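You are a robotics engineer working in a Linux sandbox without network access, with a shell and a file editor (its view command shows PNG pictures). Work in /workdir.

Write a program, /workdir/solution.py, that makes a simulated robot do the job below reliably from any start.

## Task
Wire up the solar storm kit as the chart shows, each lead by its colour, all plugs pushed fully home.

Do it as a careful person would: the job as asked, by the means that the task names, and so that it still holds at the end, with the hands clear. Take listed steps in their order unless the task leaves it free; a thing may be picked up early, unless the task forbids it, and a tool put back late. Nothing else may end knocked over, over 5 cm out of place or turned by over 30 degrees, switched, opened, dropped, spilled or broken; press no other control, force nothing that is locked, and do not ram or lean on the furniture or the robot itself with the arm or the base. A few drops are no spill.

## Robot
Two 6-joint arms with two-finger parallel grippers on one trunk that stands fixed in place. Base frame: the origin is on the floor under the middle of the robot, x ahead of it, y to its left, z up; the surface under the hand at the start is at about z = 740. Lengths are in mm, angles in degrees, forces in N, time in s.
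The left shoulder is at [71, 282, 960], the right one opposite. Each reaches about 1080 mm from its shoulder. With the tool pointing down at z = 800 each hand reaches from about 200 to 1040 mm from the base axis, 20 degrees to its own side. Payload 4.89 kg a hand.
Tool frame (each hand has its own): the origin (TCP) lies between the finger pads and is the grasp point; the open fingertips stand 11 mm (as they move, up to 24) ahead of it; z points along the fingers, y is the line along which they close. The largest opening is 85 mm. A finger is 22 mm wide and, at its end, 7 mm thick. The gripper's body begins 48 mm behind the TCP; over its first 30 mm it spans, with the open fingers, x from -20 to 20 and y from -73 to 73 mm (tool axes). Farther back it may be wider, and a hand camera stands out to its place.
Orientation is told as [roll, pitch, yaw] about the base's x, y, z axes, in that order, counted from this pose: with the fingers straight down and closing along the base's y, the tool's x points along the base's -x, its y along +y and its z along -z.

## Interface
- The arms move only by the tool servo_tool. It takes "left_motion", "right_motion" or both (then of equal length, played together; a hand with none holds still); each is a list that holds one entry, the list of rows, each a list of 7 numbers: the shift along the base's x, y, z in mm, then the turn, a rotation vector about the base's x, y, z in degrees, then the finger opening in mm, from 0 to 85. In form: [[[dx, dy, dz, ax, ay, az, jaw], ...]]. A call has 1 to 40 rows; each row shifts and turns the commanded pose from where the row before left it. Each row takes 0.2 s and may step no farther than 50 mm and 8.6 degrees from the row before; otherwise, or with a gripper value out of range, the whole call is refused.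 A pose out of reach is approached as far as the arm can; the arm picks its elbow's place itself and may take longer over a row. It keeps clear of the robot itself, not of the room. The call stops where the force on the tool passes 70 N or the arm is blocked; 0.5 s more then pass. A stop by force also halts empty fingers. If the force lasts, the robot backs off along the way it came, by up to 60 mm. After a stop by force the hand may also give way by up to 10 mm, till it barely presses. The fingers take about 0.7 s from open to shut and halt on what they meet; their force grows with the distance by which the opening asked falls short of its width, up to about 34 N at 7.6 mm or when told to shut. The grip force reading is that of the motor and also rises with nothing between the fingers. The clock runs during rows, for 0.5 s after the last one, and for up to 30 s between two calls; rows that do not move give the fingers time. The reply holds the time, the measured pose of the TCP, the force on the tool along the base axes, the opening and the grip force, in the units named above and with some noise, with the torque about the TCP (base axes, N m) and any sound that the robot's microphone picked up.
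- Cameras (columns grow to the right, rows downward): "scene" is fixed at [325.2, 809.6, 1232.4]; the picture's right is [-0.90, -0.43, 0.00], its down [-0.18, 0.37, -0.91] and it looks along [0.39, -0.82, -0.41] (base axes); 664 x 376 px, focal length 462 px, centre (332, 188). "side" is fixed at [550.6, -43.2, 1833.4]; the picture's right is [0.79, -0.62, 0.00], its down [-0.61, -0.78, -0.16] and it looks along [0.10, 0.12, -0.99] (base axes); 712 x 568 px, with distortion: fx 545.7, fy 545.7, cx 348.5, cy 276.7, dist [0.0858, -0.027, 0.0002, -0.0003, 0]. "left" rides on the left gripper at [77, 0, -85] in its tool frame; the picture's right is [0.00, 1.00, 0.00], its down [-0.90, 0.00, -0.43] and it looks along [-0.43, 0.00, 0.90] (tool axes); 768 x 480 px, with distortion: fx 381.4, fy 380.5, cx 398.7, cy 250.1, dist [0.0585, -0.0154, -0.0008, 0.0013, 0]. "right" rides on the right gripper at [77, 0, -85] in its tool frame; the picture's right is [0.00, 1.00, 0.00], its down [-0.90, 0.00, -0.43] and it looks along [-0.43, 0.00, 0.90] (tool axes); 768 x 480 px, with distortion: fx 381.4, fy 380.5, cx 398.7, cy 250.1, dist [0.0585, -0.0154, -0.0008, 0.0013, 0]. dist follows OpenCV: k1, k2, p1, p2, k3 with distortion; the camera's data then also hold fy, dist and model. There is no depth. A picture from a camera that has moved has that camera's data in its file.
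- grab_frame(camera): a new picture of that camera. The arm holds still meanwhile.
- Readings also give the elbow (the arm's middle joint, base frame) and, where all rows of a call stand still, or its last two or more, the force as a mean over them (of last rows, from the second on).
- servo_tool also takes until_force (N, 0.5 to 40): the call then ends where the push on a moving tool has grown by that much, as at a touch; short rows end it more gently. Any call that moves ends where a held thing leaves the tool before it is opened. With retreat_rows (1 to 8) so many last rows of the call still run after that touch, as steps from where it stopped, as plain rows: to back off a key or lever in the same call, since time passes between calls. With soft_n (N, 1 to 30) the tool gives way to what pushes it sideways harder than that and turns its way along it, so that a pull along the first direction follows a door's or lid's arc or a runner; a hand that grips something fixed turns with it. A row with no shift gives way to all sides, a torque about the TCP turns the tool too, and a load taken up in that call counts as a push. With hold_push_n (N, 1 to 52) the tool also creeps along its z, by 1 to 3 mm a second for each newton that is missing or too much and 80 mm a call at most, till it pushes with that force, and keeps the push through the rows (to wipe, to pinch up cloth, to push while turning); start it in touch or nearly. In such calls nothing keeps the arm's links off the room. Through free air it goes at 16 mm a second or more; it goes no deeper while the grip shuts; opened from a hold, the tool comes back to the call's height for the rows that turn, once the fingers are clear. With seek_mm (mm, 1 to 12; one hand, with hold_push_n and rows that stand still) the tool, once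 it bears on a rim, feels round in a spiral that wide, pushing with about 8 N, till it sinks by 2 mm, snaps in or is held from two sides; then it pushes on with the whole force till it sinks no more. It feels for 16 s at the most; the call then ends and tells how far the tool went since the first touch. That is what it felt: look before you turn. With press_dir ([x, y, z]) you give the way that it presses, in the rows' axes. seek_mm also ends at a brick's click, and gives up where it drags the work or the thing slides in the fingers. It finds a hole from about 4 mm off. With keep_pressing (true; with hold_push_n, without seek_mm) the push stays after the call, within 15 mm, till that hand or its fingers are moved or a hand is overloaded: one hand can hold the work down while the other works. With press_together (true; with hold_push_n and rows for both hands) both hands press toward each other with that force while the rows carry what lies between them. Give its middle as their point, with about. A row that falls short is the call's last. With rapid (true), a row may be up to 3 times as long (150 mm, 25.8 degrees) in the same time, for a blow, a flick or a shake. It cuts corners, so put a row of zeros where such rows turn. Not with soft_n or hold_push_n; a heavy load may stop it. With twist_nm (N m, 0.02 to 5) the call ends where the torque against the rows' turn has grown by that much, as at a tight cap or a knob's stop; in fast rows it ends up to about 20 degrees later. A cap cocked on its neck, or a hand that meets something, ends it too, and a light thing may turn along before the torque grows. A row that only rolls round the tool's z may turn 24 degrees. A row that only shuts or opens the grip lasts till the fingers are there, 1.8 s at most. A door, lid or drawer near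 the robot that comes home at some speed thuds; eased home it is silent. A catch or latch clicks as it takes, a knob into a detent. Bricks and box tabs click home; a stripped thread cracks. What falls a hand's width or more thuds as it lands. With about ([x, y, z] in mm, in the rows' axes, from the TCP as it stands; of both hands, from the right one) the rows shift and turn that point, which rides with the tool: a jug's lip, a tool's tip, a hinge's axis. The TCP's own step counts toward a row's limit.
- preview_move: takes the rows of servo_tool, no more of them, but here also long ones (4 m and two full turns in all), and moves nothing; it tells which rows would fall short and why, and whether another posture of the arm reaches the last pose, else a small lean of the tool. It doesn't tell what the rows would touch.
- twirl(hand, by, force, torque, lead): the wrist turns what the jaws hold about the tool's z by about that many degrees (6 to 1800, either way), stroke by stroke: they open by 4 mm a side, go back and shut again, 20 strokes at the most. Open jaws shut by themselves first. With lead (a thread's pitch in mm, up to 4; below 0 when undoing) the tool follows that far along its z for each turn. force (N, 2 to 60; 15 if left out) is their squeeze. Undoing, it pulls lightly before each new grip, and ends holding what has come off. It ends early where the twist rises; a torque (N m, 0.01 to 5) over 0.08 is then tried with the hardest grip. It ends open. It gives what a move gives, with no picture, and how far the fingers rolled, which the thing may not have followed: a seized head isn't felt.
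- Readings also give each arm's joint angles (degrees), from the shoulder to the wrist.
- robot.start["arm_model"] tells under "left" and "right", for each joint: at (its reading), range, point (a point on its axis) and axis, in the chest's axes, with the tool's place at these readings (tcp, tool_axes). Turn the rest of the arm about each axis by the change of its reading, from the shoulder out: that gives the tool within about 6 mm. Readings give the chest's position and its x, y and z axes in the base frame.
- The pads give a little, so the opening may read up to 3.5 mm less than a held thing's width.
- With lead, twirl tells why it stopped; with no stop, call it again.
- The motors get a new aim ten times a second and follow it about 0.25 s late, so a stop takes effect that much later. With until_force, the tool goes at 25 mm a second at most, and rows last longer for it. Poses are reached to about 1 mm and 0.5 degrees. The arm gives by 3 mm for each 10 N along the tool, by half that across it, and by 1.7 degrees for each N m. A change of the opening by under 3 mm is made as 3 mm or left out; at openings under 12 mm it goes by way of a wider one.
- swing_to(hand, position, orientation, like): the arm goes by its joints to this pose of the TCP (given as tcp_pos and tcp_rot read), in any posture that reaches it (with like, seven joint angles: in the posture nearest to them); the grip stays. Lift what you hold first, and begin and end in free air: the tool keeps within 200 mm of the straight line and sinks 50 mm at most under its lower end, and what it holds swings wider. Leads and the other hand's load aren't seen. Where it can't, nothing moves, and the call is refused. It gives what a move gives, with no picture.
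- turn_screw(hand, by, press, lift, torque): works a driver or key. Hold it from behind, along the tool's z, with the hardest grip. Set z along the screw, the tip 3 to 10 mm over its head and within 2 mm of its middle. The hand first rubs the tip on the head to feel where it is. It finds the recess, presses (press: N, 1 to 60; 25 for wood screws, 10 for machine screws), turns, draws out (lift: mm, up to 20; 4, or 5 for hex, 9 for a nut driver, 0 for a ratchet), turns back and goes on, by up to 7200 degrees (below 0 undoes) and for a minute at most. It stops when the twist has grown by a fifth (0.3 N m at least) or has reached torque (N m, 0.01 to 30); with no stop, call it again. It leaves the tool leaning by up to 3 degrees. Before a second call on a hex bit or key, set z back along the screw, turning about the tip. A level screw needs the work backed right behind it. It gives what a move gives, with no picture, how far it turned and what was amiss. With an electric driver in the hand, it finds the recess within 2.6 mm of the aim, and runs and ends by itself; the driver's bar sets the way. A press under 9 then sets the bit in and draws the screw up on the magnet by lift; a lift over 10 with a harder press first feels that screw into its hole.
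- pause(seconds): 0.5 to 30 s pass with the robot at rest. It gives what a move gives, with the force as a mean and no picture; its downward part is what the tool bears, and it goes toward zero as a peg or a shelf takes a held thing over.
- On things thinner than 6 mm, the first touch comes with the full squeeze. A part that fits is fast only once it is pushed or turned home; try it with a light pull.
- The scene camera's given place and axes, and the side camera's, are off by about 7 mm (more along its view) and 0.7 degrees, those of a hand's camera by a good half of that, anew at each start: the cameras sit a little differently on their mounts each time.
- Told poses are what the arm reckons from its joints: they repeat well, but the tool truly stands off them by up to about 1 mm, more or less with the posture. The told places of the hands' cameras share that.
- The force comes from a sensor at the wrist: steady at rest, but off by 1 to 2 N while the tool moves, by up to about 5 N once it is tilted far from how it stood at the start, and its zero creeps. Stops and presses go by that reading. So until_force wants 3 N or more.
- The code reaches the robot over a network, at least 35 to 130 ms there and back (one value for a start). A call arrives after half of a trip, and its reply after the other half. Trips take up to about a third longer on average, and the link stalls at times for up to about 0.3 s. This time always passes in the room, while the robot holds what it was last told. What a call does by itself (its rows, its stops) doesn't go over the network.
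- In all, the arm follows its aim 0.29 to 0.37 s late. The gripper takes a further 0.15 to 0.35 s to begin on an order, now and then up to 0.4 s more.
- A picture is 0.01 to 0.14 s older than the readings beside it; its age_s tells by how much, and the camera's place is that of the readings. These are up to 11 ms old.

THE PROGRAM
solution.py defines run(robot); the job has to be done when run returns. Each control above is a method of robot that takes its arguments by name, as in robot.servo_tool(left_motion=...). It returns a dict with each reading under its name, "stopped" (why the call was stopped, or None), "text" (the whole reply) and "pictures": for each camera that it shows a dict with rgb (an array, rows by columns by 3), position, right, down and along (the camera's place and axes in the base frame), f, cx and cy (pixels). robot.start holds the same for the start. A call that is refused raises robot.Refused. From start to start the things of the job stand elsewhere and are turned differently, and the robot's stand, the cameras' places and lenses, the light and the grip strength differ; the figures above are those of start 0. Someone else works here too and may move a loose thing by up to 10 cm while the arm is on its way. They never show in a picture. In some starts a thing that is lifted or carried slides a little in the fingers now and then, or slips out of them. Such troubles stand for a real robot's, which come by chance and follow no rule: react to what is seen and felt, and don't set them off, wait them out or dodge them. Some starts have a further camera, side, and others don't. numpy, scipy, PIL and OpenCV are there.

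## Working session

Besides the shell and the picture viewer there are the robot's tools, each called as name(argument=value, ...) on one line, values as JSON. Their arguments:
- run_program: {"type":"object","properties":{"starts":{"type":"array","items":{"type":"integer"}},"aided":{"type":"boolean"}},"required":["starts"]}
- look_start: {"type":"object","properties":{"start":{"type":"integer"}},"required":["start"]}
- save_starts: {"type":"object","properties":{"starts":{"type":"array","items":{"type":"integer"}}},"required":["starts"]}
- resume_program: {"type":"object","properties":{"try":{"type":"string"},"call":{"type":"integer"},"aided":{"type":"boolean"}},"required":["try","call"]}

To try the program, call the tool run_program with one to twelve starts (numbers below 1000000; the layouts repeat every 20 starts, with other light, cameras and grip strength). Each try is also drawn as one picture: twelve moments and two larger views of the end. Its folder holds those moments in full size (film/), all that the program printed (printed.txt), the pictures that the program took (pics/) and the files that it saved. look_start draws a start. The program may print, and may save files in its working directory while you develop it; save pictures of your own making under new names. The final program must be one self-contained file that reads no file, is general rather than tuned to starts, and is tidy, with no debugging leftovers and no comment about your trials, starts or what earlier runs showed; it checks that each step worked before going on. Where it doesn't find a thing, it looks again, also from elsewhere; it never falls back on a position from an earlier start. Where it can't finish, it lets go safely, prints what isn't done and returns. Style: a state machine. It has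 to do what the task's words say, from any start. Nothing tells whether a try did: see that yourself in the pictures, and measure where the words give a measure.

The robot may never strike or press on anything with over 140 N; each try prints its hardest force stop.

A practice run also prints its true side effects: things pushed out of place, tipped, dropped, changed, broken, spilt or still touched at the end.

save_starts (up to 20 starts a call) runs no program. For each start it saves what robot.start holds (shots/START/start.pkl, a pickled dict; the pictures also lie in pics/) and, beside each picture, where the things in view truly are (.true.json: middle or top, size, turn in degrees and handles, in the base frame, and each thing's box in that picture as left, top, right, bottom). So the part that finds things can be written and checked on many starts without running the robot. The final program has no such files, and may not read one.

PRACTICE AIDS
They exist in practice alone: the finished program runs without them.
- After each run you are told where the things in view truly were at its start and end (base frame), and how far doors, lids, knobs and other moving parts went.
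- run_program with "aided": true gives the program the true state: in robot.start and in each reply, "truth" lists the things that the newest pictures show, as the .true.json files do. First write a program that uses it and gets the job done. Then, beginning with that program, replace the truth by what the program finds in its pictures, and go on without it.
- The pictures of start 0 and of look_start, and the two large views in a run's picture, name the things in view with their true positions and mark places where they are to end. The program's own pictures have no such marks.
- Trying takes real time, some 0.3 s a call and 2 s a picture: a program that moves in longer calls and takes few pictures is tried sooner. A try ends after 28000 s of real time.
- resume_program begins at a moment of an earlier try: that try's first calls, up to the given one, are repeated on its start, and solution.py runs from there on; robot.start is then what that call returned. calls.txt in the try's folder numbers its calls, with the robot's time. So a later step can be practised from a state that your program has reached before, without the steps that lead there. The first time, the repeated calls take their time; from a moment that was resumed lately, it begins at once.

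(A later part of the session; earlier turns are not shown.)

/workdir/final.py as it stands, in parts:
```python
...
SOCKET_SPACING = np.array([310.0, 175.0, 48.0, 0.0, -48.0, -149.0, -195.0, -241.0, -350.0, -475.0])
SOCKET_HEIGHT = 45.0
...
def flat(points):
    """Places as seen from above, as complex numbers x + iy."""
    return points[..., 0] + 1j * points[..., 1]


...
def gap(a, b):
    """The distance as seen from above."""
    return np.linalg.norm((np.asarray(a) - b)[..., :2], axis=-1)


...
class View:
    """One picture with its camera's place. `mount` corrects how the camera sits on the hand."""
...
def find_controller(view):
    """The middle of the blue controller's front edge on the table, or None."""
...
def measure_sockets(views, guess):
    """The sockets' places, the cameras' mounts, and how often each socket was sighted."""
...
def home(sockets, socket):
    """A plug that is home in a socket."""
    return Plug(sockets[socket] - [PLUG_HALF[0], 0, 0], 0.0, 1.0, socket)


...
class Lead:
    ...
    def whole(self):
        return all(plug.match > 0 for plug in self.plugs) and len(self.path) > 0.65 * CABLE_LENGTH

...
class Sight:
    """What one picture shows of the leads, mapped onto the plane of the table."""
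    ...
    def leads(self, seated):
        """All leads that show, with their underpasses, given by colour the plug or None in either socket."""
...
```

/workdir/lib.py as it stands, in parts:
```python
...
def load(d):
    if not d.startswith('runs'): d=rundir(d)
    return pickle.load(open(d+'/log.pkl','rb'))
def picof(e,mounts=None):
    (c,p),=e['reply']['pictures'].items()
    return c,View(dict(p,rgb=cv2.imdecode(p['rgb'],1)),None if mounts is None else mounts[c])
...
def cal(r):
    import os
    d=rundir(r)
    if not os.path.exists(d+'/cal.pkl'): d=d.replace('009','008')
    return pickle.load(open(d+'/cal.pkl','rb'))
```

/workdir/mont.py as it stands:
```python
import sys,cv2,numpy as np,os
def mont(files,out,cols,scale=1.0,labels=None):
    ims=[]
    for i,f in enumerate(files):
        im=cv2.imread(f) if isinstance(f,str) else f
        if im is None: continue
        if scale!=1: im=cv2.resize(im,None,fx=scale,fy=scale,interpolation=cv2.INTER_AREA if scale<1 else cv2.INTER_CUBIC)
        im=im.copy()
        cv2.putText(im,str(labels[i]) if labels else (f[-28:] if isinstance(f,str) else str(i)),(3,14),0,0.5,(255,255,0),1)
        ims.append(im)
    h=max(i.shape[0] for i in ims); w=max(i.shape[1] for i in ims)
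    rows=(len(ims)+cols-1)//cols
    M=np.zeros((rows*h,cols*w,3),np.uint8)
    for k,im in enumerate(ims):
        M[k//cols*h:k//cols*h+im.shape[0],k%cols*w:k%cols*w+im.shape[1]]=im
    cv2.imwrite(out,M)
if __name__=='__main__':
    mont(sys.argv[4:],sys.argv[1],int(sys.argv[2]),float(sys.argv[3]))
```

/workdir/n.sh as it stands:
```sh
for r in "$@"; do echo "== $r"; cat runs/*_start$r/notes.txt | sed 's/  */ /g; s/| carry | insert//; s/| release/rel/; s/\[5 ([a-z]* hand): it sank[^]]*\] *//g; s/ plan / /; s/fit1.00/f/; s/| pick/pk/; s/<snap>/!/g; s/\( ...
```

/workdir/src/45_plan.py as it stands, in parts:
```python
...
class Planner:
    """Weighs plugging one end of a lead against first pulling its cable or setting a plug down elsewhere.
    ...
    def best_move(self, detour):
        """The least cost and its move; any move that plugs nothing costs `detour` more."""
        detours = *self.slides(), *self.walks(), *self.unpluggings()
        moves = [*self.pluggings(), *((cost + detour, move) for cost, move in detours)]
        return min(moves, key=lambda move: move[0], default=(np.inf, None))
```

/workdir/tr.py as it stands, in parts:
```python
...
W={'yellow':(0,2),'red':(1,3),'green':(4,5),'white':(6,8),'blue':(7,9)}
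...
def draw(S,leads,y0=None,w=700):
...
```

View /workdir/v/a255.png

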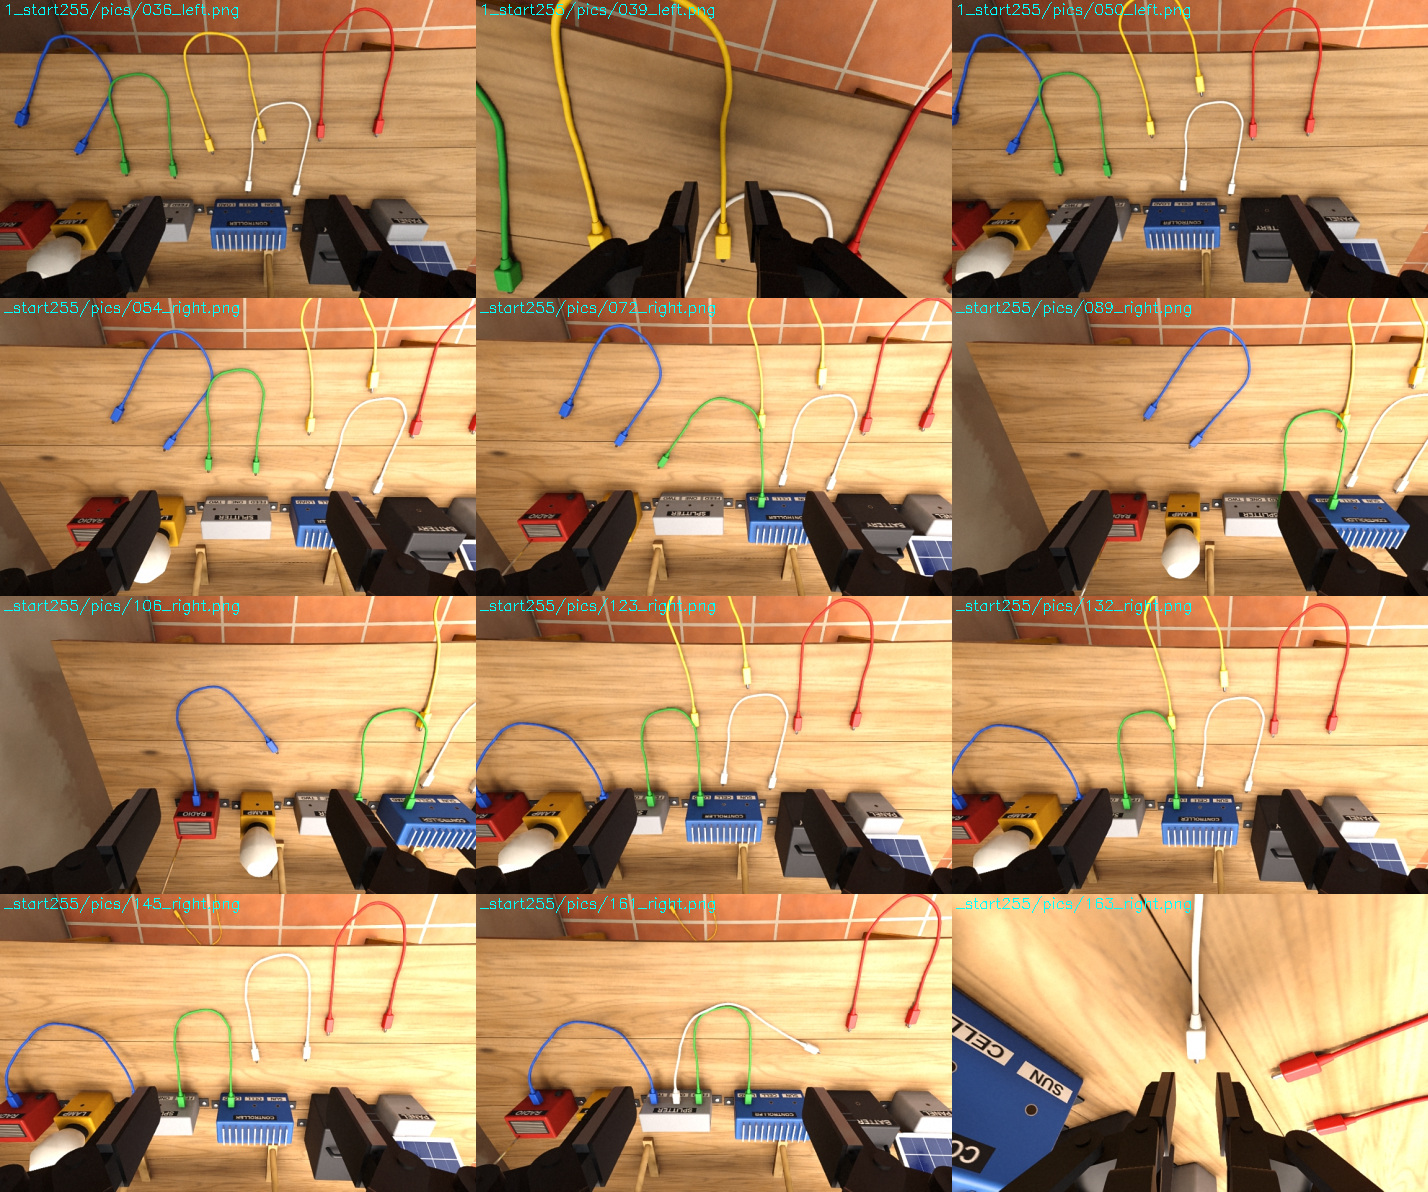

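```bash
cd /workdir && cat lib.py; echo ------; cat plans.py; echo ------; cat mock.py | head -60; echo ------; cat fuzz.py | head -60; echo -----; cat runs/021_start255/pics/132_right.json; ls runs | awk -F_ '{print $1}' | uniq -c | tr '\n' ' '
```

```text
import pickle,glob,cv2,numpy as np
exec(''.join(open(f).read() for f in sorted(glob.glob('/workdir/src/*.py'))))
from mont import mont
def rundir(r): return [d for d in sorted(glob.glob('runs/'+r)) if glob.glob(d+'/log.pkl')][-1]
def load(d):
    if not d.startswith('runs'): d=rundir(d)
    return pickle.load(open(d+'/log.pkl','rb'))
def picof(e,mounts=None):
    (c,p),=e['reply']['pictures'].items()
    return c,View(dict(p,rgb=cv2.imdecode(p['rgb'],1)),None if mounts is None else mounts[c])
def bgr(v): return np.ascontiguousarray(np.clip(v.rgb if hasattr(v,'rgb') else v,0,255).astype('u1')[...,::-1])
def pics(L,tag=None): return [e for e in L if e['call']=='grab_frame' and (tag is None or e['tag']==tag)]
PAL=np.array([(40,40,255),(0,230,255),(255,255,255),(40,220,40),(255,90,40)],float)
def paint(S): return np.clip(S@PAL,0,255).astype('u1')
def cal(r):
    import os
    d=rundir(r)
    if not os.path.exists(d+'/cal.pkl'): d=d.replace('009','008')
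    return pickle.load(open(d+'/cal.pkl','rb'))
------
from tr import *
# plans.py start n0-n1|n,n,.. cols scale
r=sys.argv[1]; d=glob.glob('runs/*_start'+r)[0]; L=load(d); so,m=cal('*_start'+r)[:2]; PL=pickle.load(open(d+'/plans.pkl','rb'))
a=sys.argv[2]
N=[p for p in PL if int(a.split('-')[0])<=p['n']<=int(a.split('-')[1])] if '-' in a else [next(p for p in PL if p['n']>=int(x)) for x in a.split(',')]
ims=[];lab=[]
for p in N:
    S=Sight(picof(L[p['n']],m)[1],so); leads=S.leads({c:[home(so,k) if k in p['seated'] else None for k in W[c]] for c in W}); im,px=draw(S,leads)
    txt=''
    if p['colour'] in leads:
        cost,mv=Planner(S,leads,p['colour'],W,p['seated'],p['refused'],p['leeway']).best_move(p['detour']); txt='%.2f'%cost
        if mv: cv2.arrowedLine(im,*(tuple(px(flat(q)).tolist()) for q in ((mv.start,mv.end) if isinstance(mv,Slide) else (mv.plug.pos,mv.goal.pos))),(255,255,0),3,tipLength=.05)
    if p['move']: cv2.arrowedLine(im,*(tuple(px(flat(q)).tolist()) for q in p['move']),(255,0,255),1,tipLength=.05)
    ims.append(im); lab.append('%d %s %s'%(p['n'],p['colour'],txt))
mont(ims,'v/a.png',int(sys.argv[3]),float(sys.argv[4]),lab)
------
import os,sys,pickle,glob,cv2,numpy as np,random
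from scipy.spatial.transform import Rotation as Ro
L=pickle.load(open('runs/008_start4/log.pkl','rb'))+[e for e in pickle.load(open('runs/006_start24/log.pkl','rb')) if e['tag']=='chart']
src=open('solution.py').read(); os.makedirs('/tmp/mock',exist_ok=True); os.chdir('/tmp/mock')
if os.path.exists('notes.txt'): os.remove('notes.txt')
random.seed(int(sys.argv[1]) if len(sys.argv)>1 else 0)
class R:
    class Refused(Exception): pass
    def __init__(s):
        s.start=dict(L[0]['reply'],pictures={}); s.st=dict(s.start); s.n=0
    def servo_tool(s,left_motion=None,right_motion=None,**k):
        side='left' if left_motion else 'right'; rows=np.array((left_motion or right_motion)[0]); assert 1<=len(rows)<=40 and rows.shape[1]==7
        assert np.linalg.norm(rows[:,:3],axis=1).max()<=50 and np.linalg.norm(rows[:,3:6],axis=1).max()<=8.6
        p=np.array(s.st[side+'_tcp_pos'])+rows[:,:3].sum(0); r=Ro.from_euler('xyz',s.st[side+'_tcp_rot'],degrees=True)
        for w in rows: r=Ro.from_rotvec(w[3:6],degrees=True)*r
        txt='';stop=None
        if k.get('until_force',0)>20:
            stop='stopped in row xx force'; u=random.random(); p[0]-=k['until_force']/3+7+(0 if u<.6 else 5 if u<.8 else 10); txt='heard: snap'*(u<.6)
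        j=rows[-1,6]; op=j if j>0 else (s.st[side+'_opening'] if s.st[side+'_opening']<15 else 13. if abs(r.as_euler('xyz',degrees=True)[1])>5 else 2.)
        s.st.update({side+'_tcp_pos':p.tolist(),side+'_tcp_rot':r.as_euler('xyz',degrees=True).tolist(),side+'_opening':op,'text':txt,'stopped':stop,'clock':s.st['clock']+.2*len(rows)+.5})
        return dict(s.st)
    def grab_frame(s,camera):
        A=Ro.from_euler('xyz',s.st[camera+'_tcp_rot'],degrees=True).as_matrix()@np.diag([-1,1,-1]); c=s.st[camera+'_tcp_pos']+A@[77,0,-85]; al=A@[-.43,0,.9]
        P=[p for e in L if e['call']=='grab_frame' for p in e['reply']['pictures'].values()]
        p=min(P,key=lambda p:np.linalg.norm(p['position']-c)+200*np.linalg.norm(p['along']-al))
        return dict(text='taken',pictures={camera:dict(p,rgb=cv2.imdecode(p['rgb'],1))})
g={'__name__':'solution'}; import types; m=types.ModuleType('solution'); sys.modules['solution']=m; exec(src,m.__dict__); m.run(R())
print(open('notes.txt').read()[:int(sys.argv[2]) if len(sys.argv)>2 else 3000]); print(open('time.txt').read())
------
from tr import *
import traceback,warnings,random
from multiprocessing import Pool
cv2.setNumThreads(1)
def one(d):
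    L=load(d); so,m=pickle.load(open(d+'/cal.pkl','rb'))[:2]; out=Counter(); random.seed(d)
    E=[(n,e) for n,e in enumerate(L) if e['call']=='grab_frame' and e['tag'].split()[0] in ('plan','survey','pick','release','slide')]
    for n,e in random.sample(E,min(len(E),9)):
        seated={k for k in range(10) if random.random()<0.25}
        try:
            with warnings.catch_warnings(record=True) as w:
                warnings.simplefilter('always')
                S=Sight(picof(e,m)[1],so); leads=S.leads({c:[home(so,k) if k in seated else None for k in W[c]] for c in W})
                for c in leads:
                    if not seated.issuperset(W[c]): Planner(S,leads,c,W,seated,[],0).best_move(0.6); out['plans']+=1
                for x in w: out['warn %s line %d'%(str(x.message)[:50],x.lineno)]+=1
        except Exception: out['%s %d %s'%(d[5:],n,traceback.format_exc()[-260:])]+=1
    return out
if __name__=='__main__':
    T=sum(Pool(2).map(one,[d for d in sorted(glob.glob('runs/01[0-5]_*')) if glob.glob(d+'/cal.pkl')]),Counter())
    for k,v in T.most_common(12): print(v,k)
-----
{"position": [521.2, 54.0, 1159.4], "right": [-0.0041, 1.0, -0.0], "down": [0.8792, 0.0037, 0.4765], "along": [0.4765, 0.002, -0.8792], "f": 381.4, "cx": 398.7, "cy": 250.1, "fy": 380.5, "dist": [0.0585, -0.0154, -0.0008, 0.0013, 0], "model": "radial", "age_s": 0.048}      1 002       1 003       6 004       1 005       8 006       4 007       4 008       4 009       4 010       8 011       8 012      12 013       1 014      12 015       8 016       1 017       1 018       8 019      10 020      10 021 
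```

```bash
cd /workdir && for d in runs/*; do s=${d##*start}; if [ -f $d/notes.txt ] && [ $((s % 20)) -eq 15 ]; then echo "== $d"; sed 's/  */ /g; s/| carry | insert//; s/| release/rel/; s/\[5 ([a-z]* hand): it sank[^]]*\] *//g; s/ plan / /; s/fit1.00/f/; s/| pick/pk/; s/<snap>/!/g' $d/notes.txt | grep -v '^[0-9]* [0-9]*s [A-Z] *$' | awk 'NR>2' | cut -c1-130; fi; done | tail -70; echo; echo ALL SLIDES; cat runs/01[2-9]*/notes.txt | grep '| slide' | sed 's/  */ /g' | cut -c1-100 | wc -l
```

```text
168 290s R {176,238@4 167,136@4 u:} P1.47/00 S0.33(271,127>303,37) | slide g3.2 
179 304s R {210,201@32 213,88@33 u:} P0.16/00 S0.30(267,165>301,159) pk f/1 g12.8  ! push8.7 rel 1:-0.8 
192 325s R {in 181,65@-53 u:} P0.01/11 S0.04(239,156>269,174) pk f/3 g12.8  ! push7.2 rel 3:-1.1 
205 360s R inspect 0:-0.4 1:-0.5 2:-2.2 3:-1.9 4:-0.7 5:-0.4 6:-1.6 7:0.5 8:-1.8 9:-1.5 
214 362s R finish 
== runs/013_start175
23 43s - survey y w<y g b r 
28 45s Y {163,26@13 140,-74@11 u:} 2.70 slide^ 238,8>332,25 | slide low1.3 g3.3 
38 63s Y {253,34@9 174,-57@2 u:} 1.26 174,-57>135,49@37 
40 70s B {136,-323@-38 194,-405@-36 u:} 0.07 194,-405>#9 
43 72s G {83,-154@-1 89,-250@-4 u:} 0.07 83,-154>#4 pk f/0 g12.9  ! push7.8 rel 4:0.4 
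56 95s G {in 87,-246@-34 u:} 0.00 87,-246>#5 pk f/0 g13.2  ! push9.1 rel 5:0.0 
69 118s B {136,-323@-38 194,-406@-36 u:} 0.07 194,-406>#9 pk f/2 g12.9  ! push8.4 rel 9:-2.1 
82 139s B {121,-323@34 in u:} 0.00 121,-323>#7 pk f/2 g12.9  ! push7.3 rel 7:-0.3 
95 162s W {33,103@-5 43,0@-5 u:} 0.97 slide 215,43>280,6 | slide low5.0 
102 173s W {32,103@-5 44,0@-5 u:} 1.28 slide 219,73>284,36 | slide g2.6 low2.3 
112 190s W {109,100@4 107,1@9 u:} 0.30 107,1>#6 pk f/1 g12.9  ! push7.6 rel 6:-0.9 
125 213s W {in 114,82@49 u:} 0.00 114,82>#8 pk f/2 g12.9  ! push9.4 rel 8:-1.2 
138 240s R {176,239@4 168,136@4 u:} 0.10 168,136>#3 pk f/1 g12.9  ! push8.2 rel 3:-0.6 
152 262s R {167,230@65 in u:} 0.06 167,230>#1 pk f/2 g12.9  ! push4.7 rel 1:-1.2 
165 291s Y {181,-42@-24 187,-35@146? u:} 5.52 slide 275,-5>227,265 | slide g3.3 
179 308s Y {204,164@-82 236,84@-61 u:} 0.24 236,84>#2 pk f/3 g12.9  push1.6 ! feel10.4(1.6,2.0) rel 2:-1.4 
193 336s Y {153,156@33 in u:} 1.27 slide 218,105>291,92 | slide g2.6 
203 351s Y {223,124@51 in u:} 0.01 223,124>#0 pk fit0.99/3 g12.9  ! push6.5 rel 0:-0.9 
216 387s Y inspect 0:-1.0 1:-1.2 2:-1.5 3:-1.3 4:-0.4 5:-0.3 6:-0.7 7:0.8 8:-0.9 9:-1.8 
227 390s Y finish 
== runs/015_start195
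23 44s - survey y w<y g b r 
28 46s Y {161,26@12 139,-75@11 u:} 2.71 slide^ 237,8>332,8 | slide g3.1 
38 65s Y {257,25@12 175,-62@6 u:} 1.26 175,-62>136,44@40 
41 71s B {137,-323@-38 194,-405@-36 u:} 0.07 194,-405>#9 
44 74s G {83,-155@-1 90,-252@-5 u:} 0.07 83,-155>#4 pk f/1 g12.7  ! push8.3 rel 4:-0.2 
58 97s G {in 86,-247@-35 u:} 0.00 86,-247>#5 pk f/1 g12.7  ! push9.0 rel 5:0.0 
72 122s B {137,-323@-39 194,-405@-36 u:} 0.07 194,-405>#9 pk f/1 g12.7  ! push8.5 rel 9:-1.1 
86 145s B {122,-324@35 in u:} 0.00 122,-324>#7 pk f/2 g13.2  ! push7.8 rel 7:-0.2 
100 168s W {33,103@-4 44,0@-6 u:} 0.98 slide 218,54>289,28 | slide g2.4 low3.2 
110 186s W {112,96@2 112,0@4 u:} 0.30 112,0>#6 pk f/0 g12.7  ! push8.7 rel 6:0.2 
125 210s W {in 113,81@49 u:} 0.00 113,81>#8 pk f/1 g12.7  ! push7.8 rel 8:-0.7 
139 237s R {175,239@4 167,136@4 u:} 0.10 167,136>#3 pk f/1 g12.7  ! push8.1 rel 3:-0.9 
154 260s R {167,230@65 in u:} 0.06 167,230>#1 pk f/1 g12.7  ! push7.6 rel 1:-1.4 
168 285s Y {188,-43@-16 175,-65@10 u:} 3.70 slide 265,-16>252,57 | slide g3.1 
178 301s Y {184,1@-43 174,-69@-11 u:g} 2.08 slide 232,43>232,218 | slide g2.9 
189 318s Y {192,162@-48 174,-45@-59 u:g} 1.90 slide 267,61>309,97 | slide g2.9 
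200 334s Y {191,162@-49 191,16@-36 u:} 0.15 191,16>#2 pk f/1 g13.2  ! push9.3 rel 2:-2.1 
215 358s Y {172,156@4 in u:} 1.83 slide 213,152>246,140 | slide g2.4 
225 372s Y {199,151@22 in u:} 0.00 199,151>#0 pk f/4 g12.7  ! push8.2 rel 0:-0.6 
240 407s Y inspect 0:-0.7 1:-1.1 2:-1.1 3:-0.4 4:0.2 5:-0.1 6:-0.1 7:0.7 8:-1.1 9:-1.6 
249 410s Y finish 
== runs/019_start215
23 45s - survey y w<y g b r 
28 47s Y {163,25@12 140,-75@11 u:} 2.67 slide^ 226,11>297,-14 | slide g3.0 **DROP3/12** low43.9 
40 66s Y {232,15@20 139,-75@11 u:} 1.27 139,-75>96,42@43 
43 73s B {138,-323@-38 194,-405@-36 u:} 0.07 194,-405>#9 
46 75s G {84,-155@-1 91,-250@-5 u:} 0.07 84,-155>#4 pk f/1 g12.9  ! push6.6 rel 4:-1.1 
60 100s G {in 88,-247@-35 u:} 0.00 88,-247>#5 pk f/1 g12.9  ! push6.8 rel 5:0.5 
76 124s B {137,-323@-39 194,-405@-36 u:} 0.07 194,-405>#9 pk f/1 g13.3 | carry **DROP10/12** 
88 143s B {124,-324@27 42,-466@6 u:} 0.06 42,-466>#9 pk f/1 g12.9  ! push8.1 rel 9:-1.5 
103 166s B {123,-324@37 in u:} 0.00 123,-324>#7 pk fit0.98/2 g13.3 | carry **OFF-0,0** **DROP6/12** <thud> 
115 184s B {72,-281@35 in u:} 0.00 72,-281>#7 pk f/1 g12.9  ! push8.4 rel 7:0.3 
130 207s W {34,103@-6 44,0@-6 u:} 0.98 slide 218,60>283,23 | slide g2.7 
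140 225s W {109,95@4 102,-1@6 u:} 0.30 102,-1>#6 pk f/0 g12.9  ! push8.8 rel 6:-1.4 
155 248s W {in 107,85@50 u:} 0.00 107,85>#8 pk fit0.98/1 g13.3  ! push10.4 rel 8:-0.9 
169 277s R {176,239@4 168,136@4 u:} 0.10 168,136>#3 pk f/1 g12.9  ! push9.0 rel 3:-0.6 
184 300s R {166,230@65 in u:} 0.06 166,230>#1 pk fit0.99/1 g12.9  ! push9.8 rel 1:-1.2 
198 325s Y {177,-40@-3 140,-75@16 u:g} 3.49 slide 282,-38>309,114 | slide g3.0 
208 341s Y {236,39@-52 198,-31@-27 u:} 1.56 236,39>95,120@0 pk f/2 g12.9 | set_down 
220 360s Y {94,120@-6 193,-32@-45 u:} 0.04 193,-32>#2 pk f/1 g12.9  ! push7.4 rel 2:-0.6 
235 383s Y {88,123@-7 in u:} 0.00 88,123>#0 pk f/1 g12.9 | carry **OFF0,3** | insert ! push8.0 rel 0:-0.2 
249 418s Y inspect 0:-0.2 1:-1.0 2:-1.4 3:-1.2 4:-1.0 5:-0.1 6:-1.8 7:0.4 8:-0.7 9:-1.4 
258 420s Y finish 

ALL SLIDES
144
```

```bash
cd /workdir && nproc && cat > scan.py <<'EOF'
from tr import *
from multiprocessing import Pool
cv2.setNumThreads(1)
def one(d):
    L=load(d); so,m=pickle.load(open(d+'/cal.pkl','rb'))[:2]; PL=pickle.load(open(d+'/plans.pkl','rb')); out=[]
    for p in PL:
        S=Sight(picof(L[p['n']],m)[1],so); leads=S.leads({c:[home(so,k) if k in p['seated'] else None for k in W[c]] for c in W})
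        nxt=next((e['tag'].split()[0] for e in L[p['n']+1:] if e['tag'].split()[0]!='plan' or e['call']=='grab_frame'),'-')
        out.append(dict(p,leads={c:dict(plugs=[(q.pos,q.yaw,q.match,q.socket) for q in l.plugs],path=l.path,whole=l.whole(),under=l.underpasses) for c,l in leads.items()},act=nxt,cam=S.view.pos))
    return d,so,out
if __name__=='__main__':
    D=[d for d in sorted(glob.glob('runs/'+sys.argv[1])) if glob.glob(d+'/plans.pkl')]
    pickle.dump(Pool(2).map(one,D,1),open(sys.argv[2],'wb')); print(len(D))
EOF
time python scan.py '01[2-9]_*' scan.pkl
```

```text
2
50
real	3m46.342s
user	7m20.657s
sys	0m3.516s
```

```bash
cd /workdir && cat > scan2.py <<'EOF'
from tr import *
R=pickle.load(open(sys.argv[1],'rb'))
for d,so,P in R:
    fx=so[:,0].mean(); y0=so[3,1]; last={}; acts=[]; lay=int(d.split('start')[1])%20; deep={}
    rel=lambda p:'%d,%d'%(fx-p[0],p[1]-y0)
    for i,p in enumerate(P):
        for c,l in p['leads'].items():
            if not l['whole'] or abs(np.mean([q[0][1] for q in l['plugs']])-p['cam'][1])>300: continue
            pl=np.array([q[0] for q in l['plugs']])
            dm=max(fx-pl[:,0]); deep[c]=max(deep.get(c,(0,0)),(int(dm),int(np.mean(fx-pl[:,0]))))
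            if c in last:
                j,old=last[c]; between=[(P[k]['colour'][0],P[k]['act'],P[k]['move']) for k in range(j,i) if P[k]['act'] in('slide','pick')]
                mv=min(gap(pl,old).max(),gap(pl[::-1],old).max())
                if mv>18 and all(b[0]!=c[0] for b in between):
                    print(d[5:],'L%d'%lay,p['n'],c,'moved %d'%mv,[rel(q) for q in old],'->',[rel(q) for q in pl],' by ',' '.join('%s-%s(%s>%s)'%(b[0],b[1],rel(b[2][0]),rel(b[2][1])) for b in between[-2:]))
            last[c]=(i,pl)
    dd={c:v for c,v in deep.items() if v[0]>232}
    if dd: print('   ',d[5:],'L%d'%lay,'DEEP',dd)
EOF
python scan2.py scan.pkl | cut -c1-200
```

```text
012_start140 L0 104 red moved 153 ['229,211', '175,119'] -> ['238,260', '195,296']  by  y-pick(101,51>14,309)
    012_start140 L0 DEEP {'red': (270, 193), 'green': (233, 209)}
012_start141 L1 79 blue moved 28 ['178,-229', '194,-402'] -> ['169,-202', '195,-406']  by  g-pick(107,-151>14,-47) g-pick(87,-251>13,-148)
    012_start141 L1 DEEP {'yellow': (264, 229), 'white': (237, 235)}
    012_start143 L3 DEEP {'green': (234, 229)}
    012_start149 L9 DEEP {'red': (235, 204)}
    012_start152 L12 DEEP {'red': (238, 228)}
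012_start156 L16 107 green moved 30 ['152,-147', '105,-240'] -> ['143,-175', '105,-240']  by  w-slide(175,-190>202,-342)
012_start156 L16 117 green moved 33 ['143,-175', '105,-240'] -> ['150,-208', '106,-242']  by  w-slide(202,-382>193,-436)
012_start156 L16 137 green moved 32 ['150,-224', '106,-243'] -> ['163,-253', '106,-244']  by  w-slide(205,-444>157,-502)
    012_start156 L16 DEEP {'white': (261, 137)}
013_start160 L0 113 red moved 105 ['228,211', '189,17'] -> ['228,212', '188,123']  by  y-pick(103,52>14,310)
    013_start160 L0 DEEP {'green': (235, 210)}
013_start170 L10 153 white moved 145 ['14,-194', '158,-178'] -> ['159,-177', '194,-166']  by  r-pick(122,242>14,0) r-pick(146,285>13,175)
    013_start170 L10 DEEP {'white': (245, 205), 'yellow': (241, 197)}
    013_start172 L12 DEEP {'white': (233, 231)}
013_start174 L14 99 yellow moved 69 ['142,47', '182,-47'] -> ['142,46', '160,-113']  by  w-pick(126,-117>14,-349)
    013_start175 L15 DEEP {'yellow': (253, 216)}
    013_start176 L16 DEEP {'green': (259, 250), 'white': (239, 126)}
    013_start178 L18 DEEP {'green': (240, 233)}
015_start181 L1 62 blue moved 31 ['179,-229', '194,-403'] -> ['170,-198', '194,-402']  by  g-pick(107,-151>13,-48)
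    015_start181 L1 DEEP {'yellow': (257, 227), 'white': (239, 237)}
    015_start184 L4 DEEP {'yellow': (242, 128)}
    015_start186 L6 DEEP {'white': (236, 234)}
    015_start187 L7 DEEP {'white': (236, 235)}
    015_start188 L8 DEEP {'white': (233, 221)}
    015_start190 L10 DEEP {'yellow': (244, 203)}
    015_start192 L12 DEEP {'red': (242, 230)}
015_start195 L15 126 yellow moved 88 ['245,28', '176,-63'] -> ['195,-45', '176,-66']  by  w-pick(112,0>14,-195)
    015_start195 L15 DEEP {'yellow': (257, 217)}
    015_start197 L17 DEEP {'yellow': (242, 239)}
016_start200 L0 118 red moved 84 ['229,212', '191,21'] -> ['229,213', '190,105']  by  y-pick(106,53>14,309)
016_start200 L0 145 red moved 43 ['224,205', '190,105'] -> ['203,167', '189,105']  by  y-pick(138,19>14,47)
    016_start200 L0 DEEP {'green': (236, 211)}
    016_start203 L3 DEEP {'green': (233, 228)}
    016_start209 L9 DEEP {'red': (241, 203), 'white': (233, 228)}
    016_start210 L10 DEEP {'yellow': (237, 125)}
016_start216 L16 257 green moved 37 ['155,-147', '108,-242'] -> ['156,-152', '102,-279']  by  w-slide(128,-68>141,-142) w-pick(238,-214>14,-194)
016_start216 L16 280 white moved 58 ['257,-290', '42,-220'] -> ['259,-319', '24,-276']  by  
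016_start216 L16 302 white moved 248 ['259,-319', '24,-276'] -> ['21,-129', '11,-343']  by  g-slide(265,-198>382,-131) g-slide(278,-295>393,-295)
016_start216 L16 304 white moved 269 ['21,-129', '11,-343'] -> ['249,-380', '9,-398']  by  
016_start216 L16 325 white moved 114 ['20,-253', '28,-224'] -> ['143,-237', '32,-239']  by  g-pick(164,-129>13,-47)
016_start216 L16 327 white moved 219 ['143,-237', '32,-239'] -> ['277,-411', '10,-456']  by  
016_start216 L16 334 white moved 366 ['192,-180', '17,-124'] -> ['223,-545', '12,-366']  by  
016_start216 L16 336 white moved 359 ['223,-545', '12,-366'] -> ['205,-177', '22,-247']  by  
016_start216 L16 345 white moved 367 ['205,-177', '22,-247'] -> ['257,-396', '17,-614']  by  g-slide(254,-185>277,-52)
016_start216 L16 353 white moved 31 ['257,-396', '17,-614'] -> ['243,-424', '15,-617']  by  g-slide(276,-311>371,-311)
    016_start216 L16 DEEP {'green': (244, 236), 'white': (277, 143)}
    016_start218 L18 DEEP {'red': (243, 209)}
017_start216 L16 33 white moved 24 ['14,-194', '79,-241'] -> ['14,-194', '67,-220']  by  
    017_start216 L16 DEEP {'green': (245, 231)}
    018_start216 L16 DEEP {'white': (250, 192)}
    019_start201 L1 DEEP {'yellow': (252, 223), 'white': (240, 235)}
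019_start207 L7 216 yellow moved 18 ['109,161', '126,62'] -> ['126,167', '126,62']  by  r-pick(89,213>14,175)
    019_start207 L7 DEEP {'white': (250, 204)}
    019_start212 L12 DEEP {'red': (236, 225), 'white': (235, 230)}
019_start215 L15 156 yellow moved 74 ['234,16', '141,-74'] -> ['185,-38', '140,-75']  by  w-pick(102,-1>14,-195)
    019_start215 L15 DEEP {'yellow': (236, 217)}
    019_start217 L17 DEEP {'yellow': (246, 245)}
    019_start230 L10 DEEP {'blue': (259, 136)}
    019_start236 L16 DEEP {'green': (249, 239)}
```

```bash
cd /workdir && cat > re255.py <<'EOF'
from tr import *
import json
D='runs/021_start255/pics/'
def pic(n,d=D):
    f=glob.glob(d+'%03d_[lr]*.png'%n)[0]; side=f.split('_')[-1][:-4]
    return side,dict(json.load(open(f[:-3]+'json')),rgb=cv2.imread(f)[...,::-1])
def calib():
    c=find_controller(View(pic(2)[1])); guess=c+np.c_[np.zeros(10),SOCKET_SPACING,np.full(10,SOCKET_HEIGHT)]
    so,m,cnt=measure_sockets([(s,View(p)) for s,p in map(pic,(8,11,13,15,20,22,25,27))],guess); print(cnt); return so,m
import os
if not os.path.exists('cal255.pkl'): pickle.dump(calib(),open('cal255.pkl','wb'))
so,m=pickle.load(open('cal255.pkl','rb'))
def plan(n,colour,seated,detour=.6,refused=()):
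    s,p=pic(n); S=Sight(View(p,m[s]),so); leads=S.leads({c:[home(so,k) if k in seated else None for k in W[c]] for c in W}); im,px=draw(S,leads)
    t=time.time(); P=Planner(S,leads,colour,W,seated,list(refused),0); cost,mv=P.best_move(detour); t=time.time()-t
    rel=lambda q:'%d,%d'%(S.face_x-q[0],q[1]-so[3,1])
    ends=(mv.start,mv.end) if isinstance(mv,Slide) else (mv.plug.pos,mv.goal.pos)
    cv2.arrowedLine(im,*(tuple(px(flat(q)).tolist()) for q in ends),(255,0,255),2,tipLength=.1)
    print(n,colour,'%.2f'%cost,type(mv).__name__,*map(rel,ends),'lift',mv.lift,{c[0]:[rel(q.pos) for q in l.plugs] for c,l in leads.items() if c in('yellow','white')},'%.1fs'%t)
    return im,'%d %s %.2f'%(n,colour,cost)
if __name__=='__main__':
    R=[plan(36,'yellow',set()),plan(50,'yellow',set(),.9),plan(123,'white',{4,5,7,9}),plan(132,'white',{4,5,7,9},.9),plan(132,'yellow',{4,5,7,9},.9),plan(145,'white',{4,5,7,9},1.2)]
    mont([r[0] for r in R],'v/a.png',2,1.0,[r[1] for r in R])
EOF
python re255.py; P=runs/021_start255/pics; python mont.py v/b.png 2 0.8 $P/125_right.png $P/134_right.png; sed -n 100,130p runs/021_start255/calls.txt | tr '\n' ';'
```

```text
[2 4 2 3 4 3 2 3 4 2]
36 yellow 2.70 Slide 237,9 331,25 lift 60.0 {'y': ['162,27', '139,-73'], 'w': ['31,104', '42,1']} 0.1s
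50 yellow 1.26 Transfer 174,-55 135,52 lift 85.0 {'y': ['253,38', '174,-55'], 'w': ['31,104', '42,1']} 0.1s
123 white 0.97 Slide 217,51 274,3 lift 14.0 {'y': ['253,37', '175,-53'], 'w': ['32,104', '43,1']} 0.2s
132 white 1.28 Slide 217,54 282,16 lift 14.0 {'y': ['254,38', '176,-52'], 'w': ['32,104', '42,0']} 0.2s
132 yellow 1.37 Transfer 254,38 14,310 lift 85.0 {'y': ['254,38', '176,-52'], 'w': ['32,104', '42,0']} 0.1s
145 white 0.30 Transfer 103,0 13,-195 lift 85.0 {'w': ['108,101', '103,0']} 0.2s
100 167.5 s servo_tool;101 167.5 s grab_frame;102 168.6 s servo_tool;103 170.4 s servo_tool;104 171.4 s servo_tool;105 172.7 s servo_tool;106 175.7 s servo_tool;107 175.7 s grab_frame;108 180.2 s servo_tool;109 180.2 s grab_frame;110 181.2 s servo_tool;111 183.0 s servo_tool;112 184.5 s servo_tool;113 186.4 s servo_tool;114 187.7 s servo_tool;115 189.0 s servo_tool;116 190.4 s servo_tool;117 193.6 s servo_tool;118 193.6 s grab_frame;119 196.7 s servo_tool;120 196.7 s grab_frame;121 197.8 s servo_tool;122 199.7 s servo_tool;123 201.2 s servo_tool;124 202.4 s servo_tool;125 205.9 s servo_tool;126 206.9 s servo_tool;127 211.8 s servo_tool;128 213.1 s servo_tool;129 214.5 s servo_tool;130 214.5 s grab_frame;
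```

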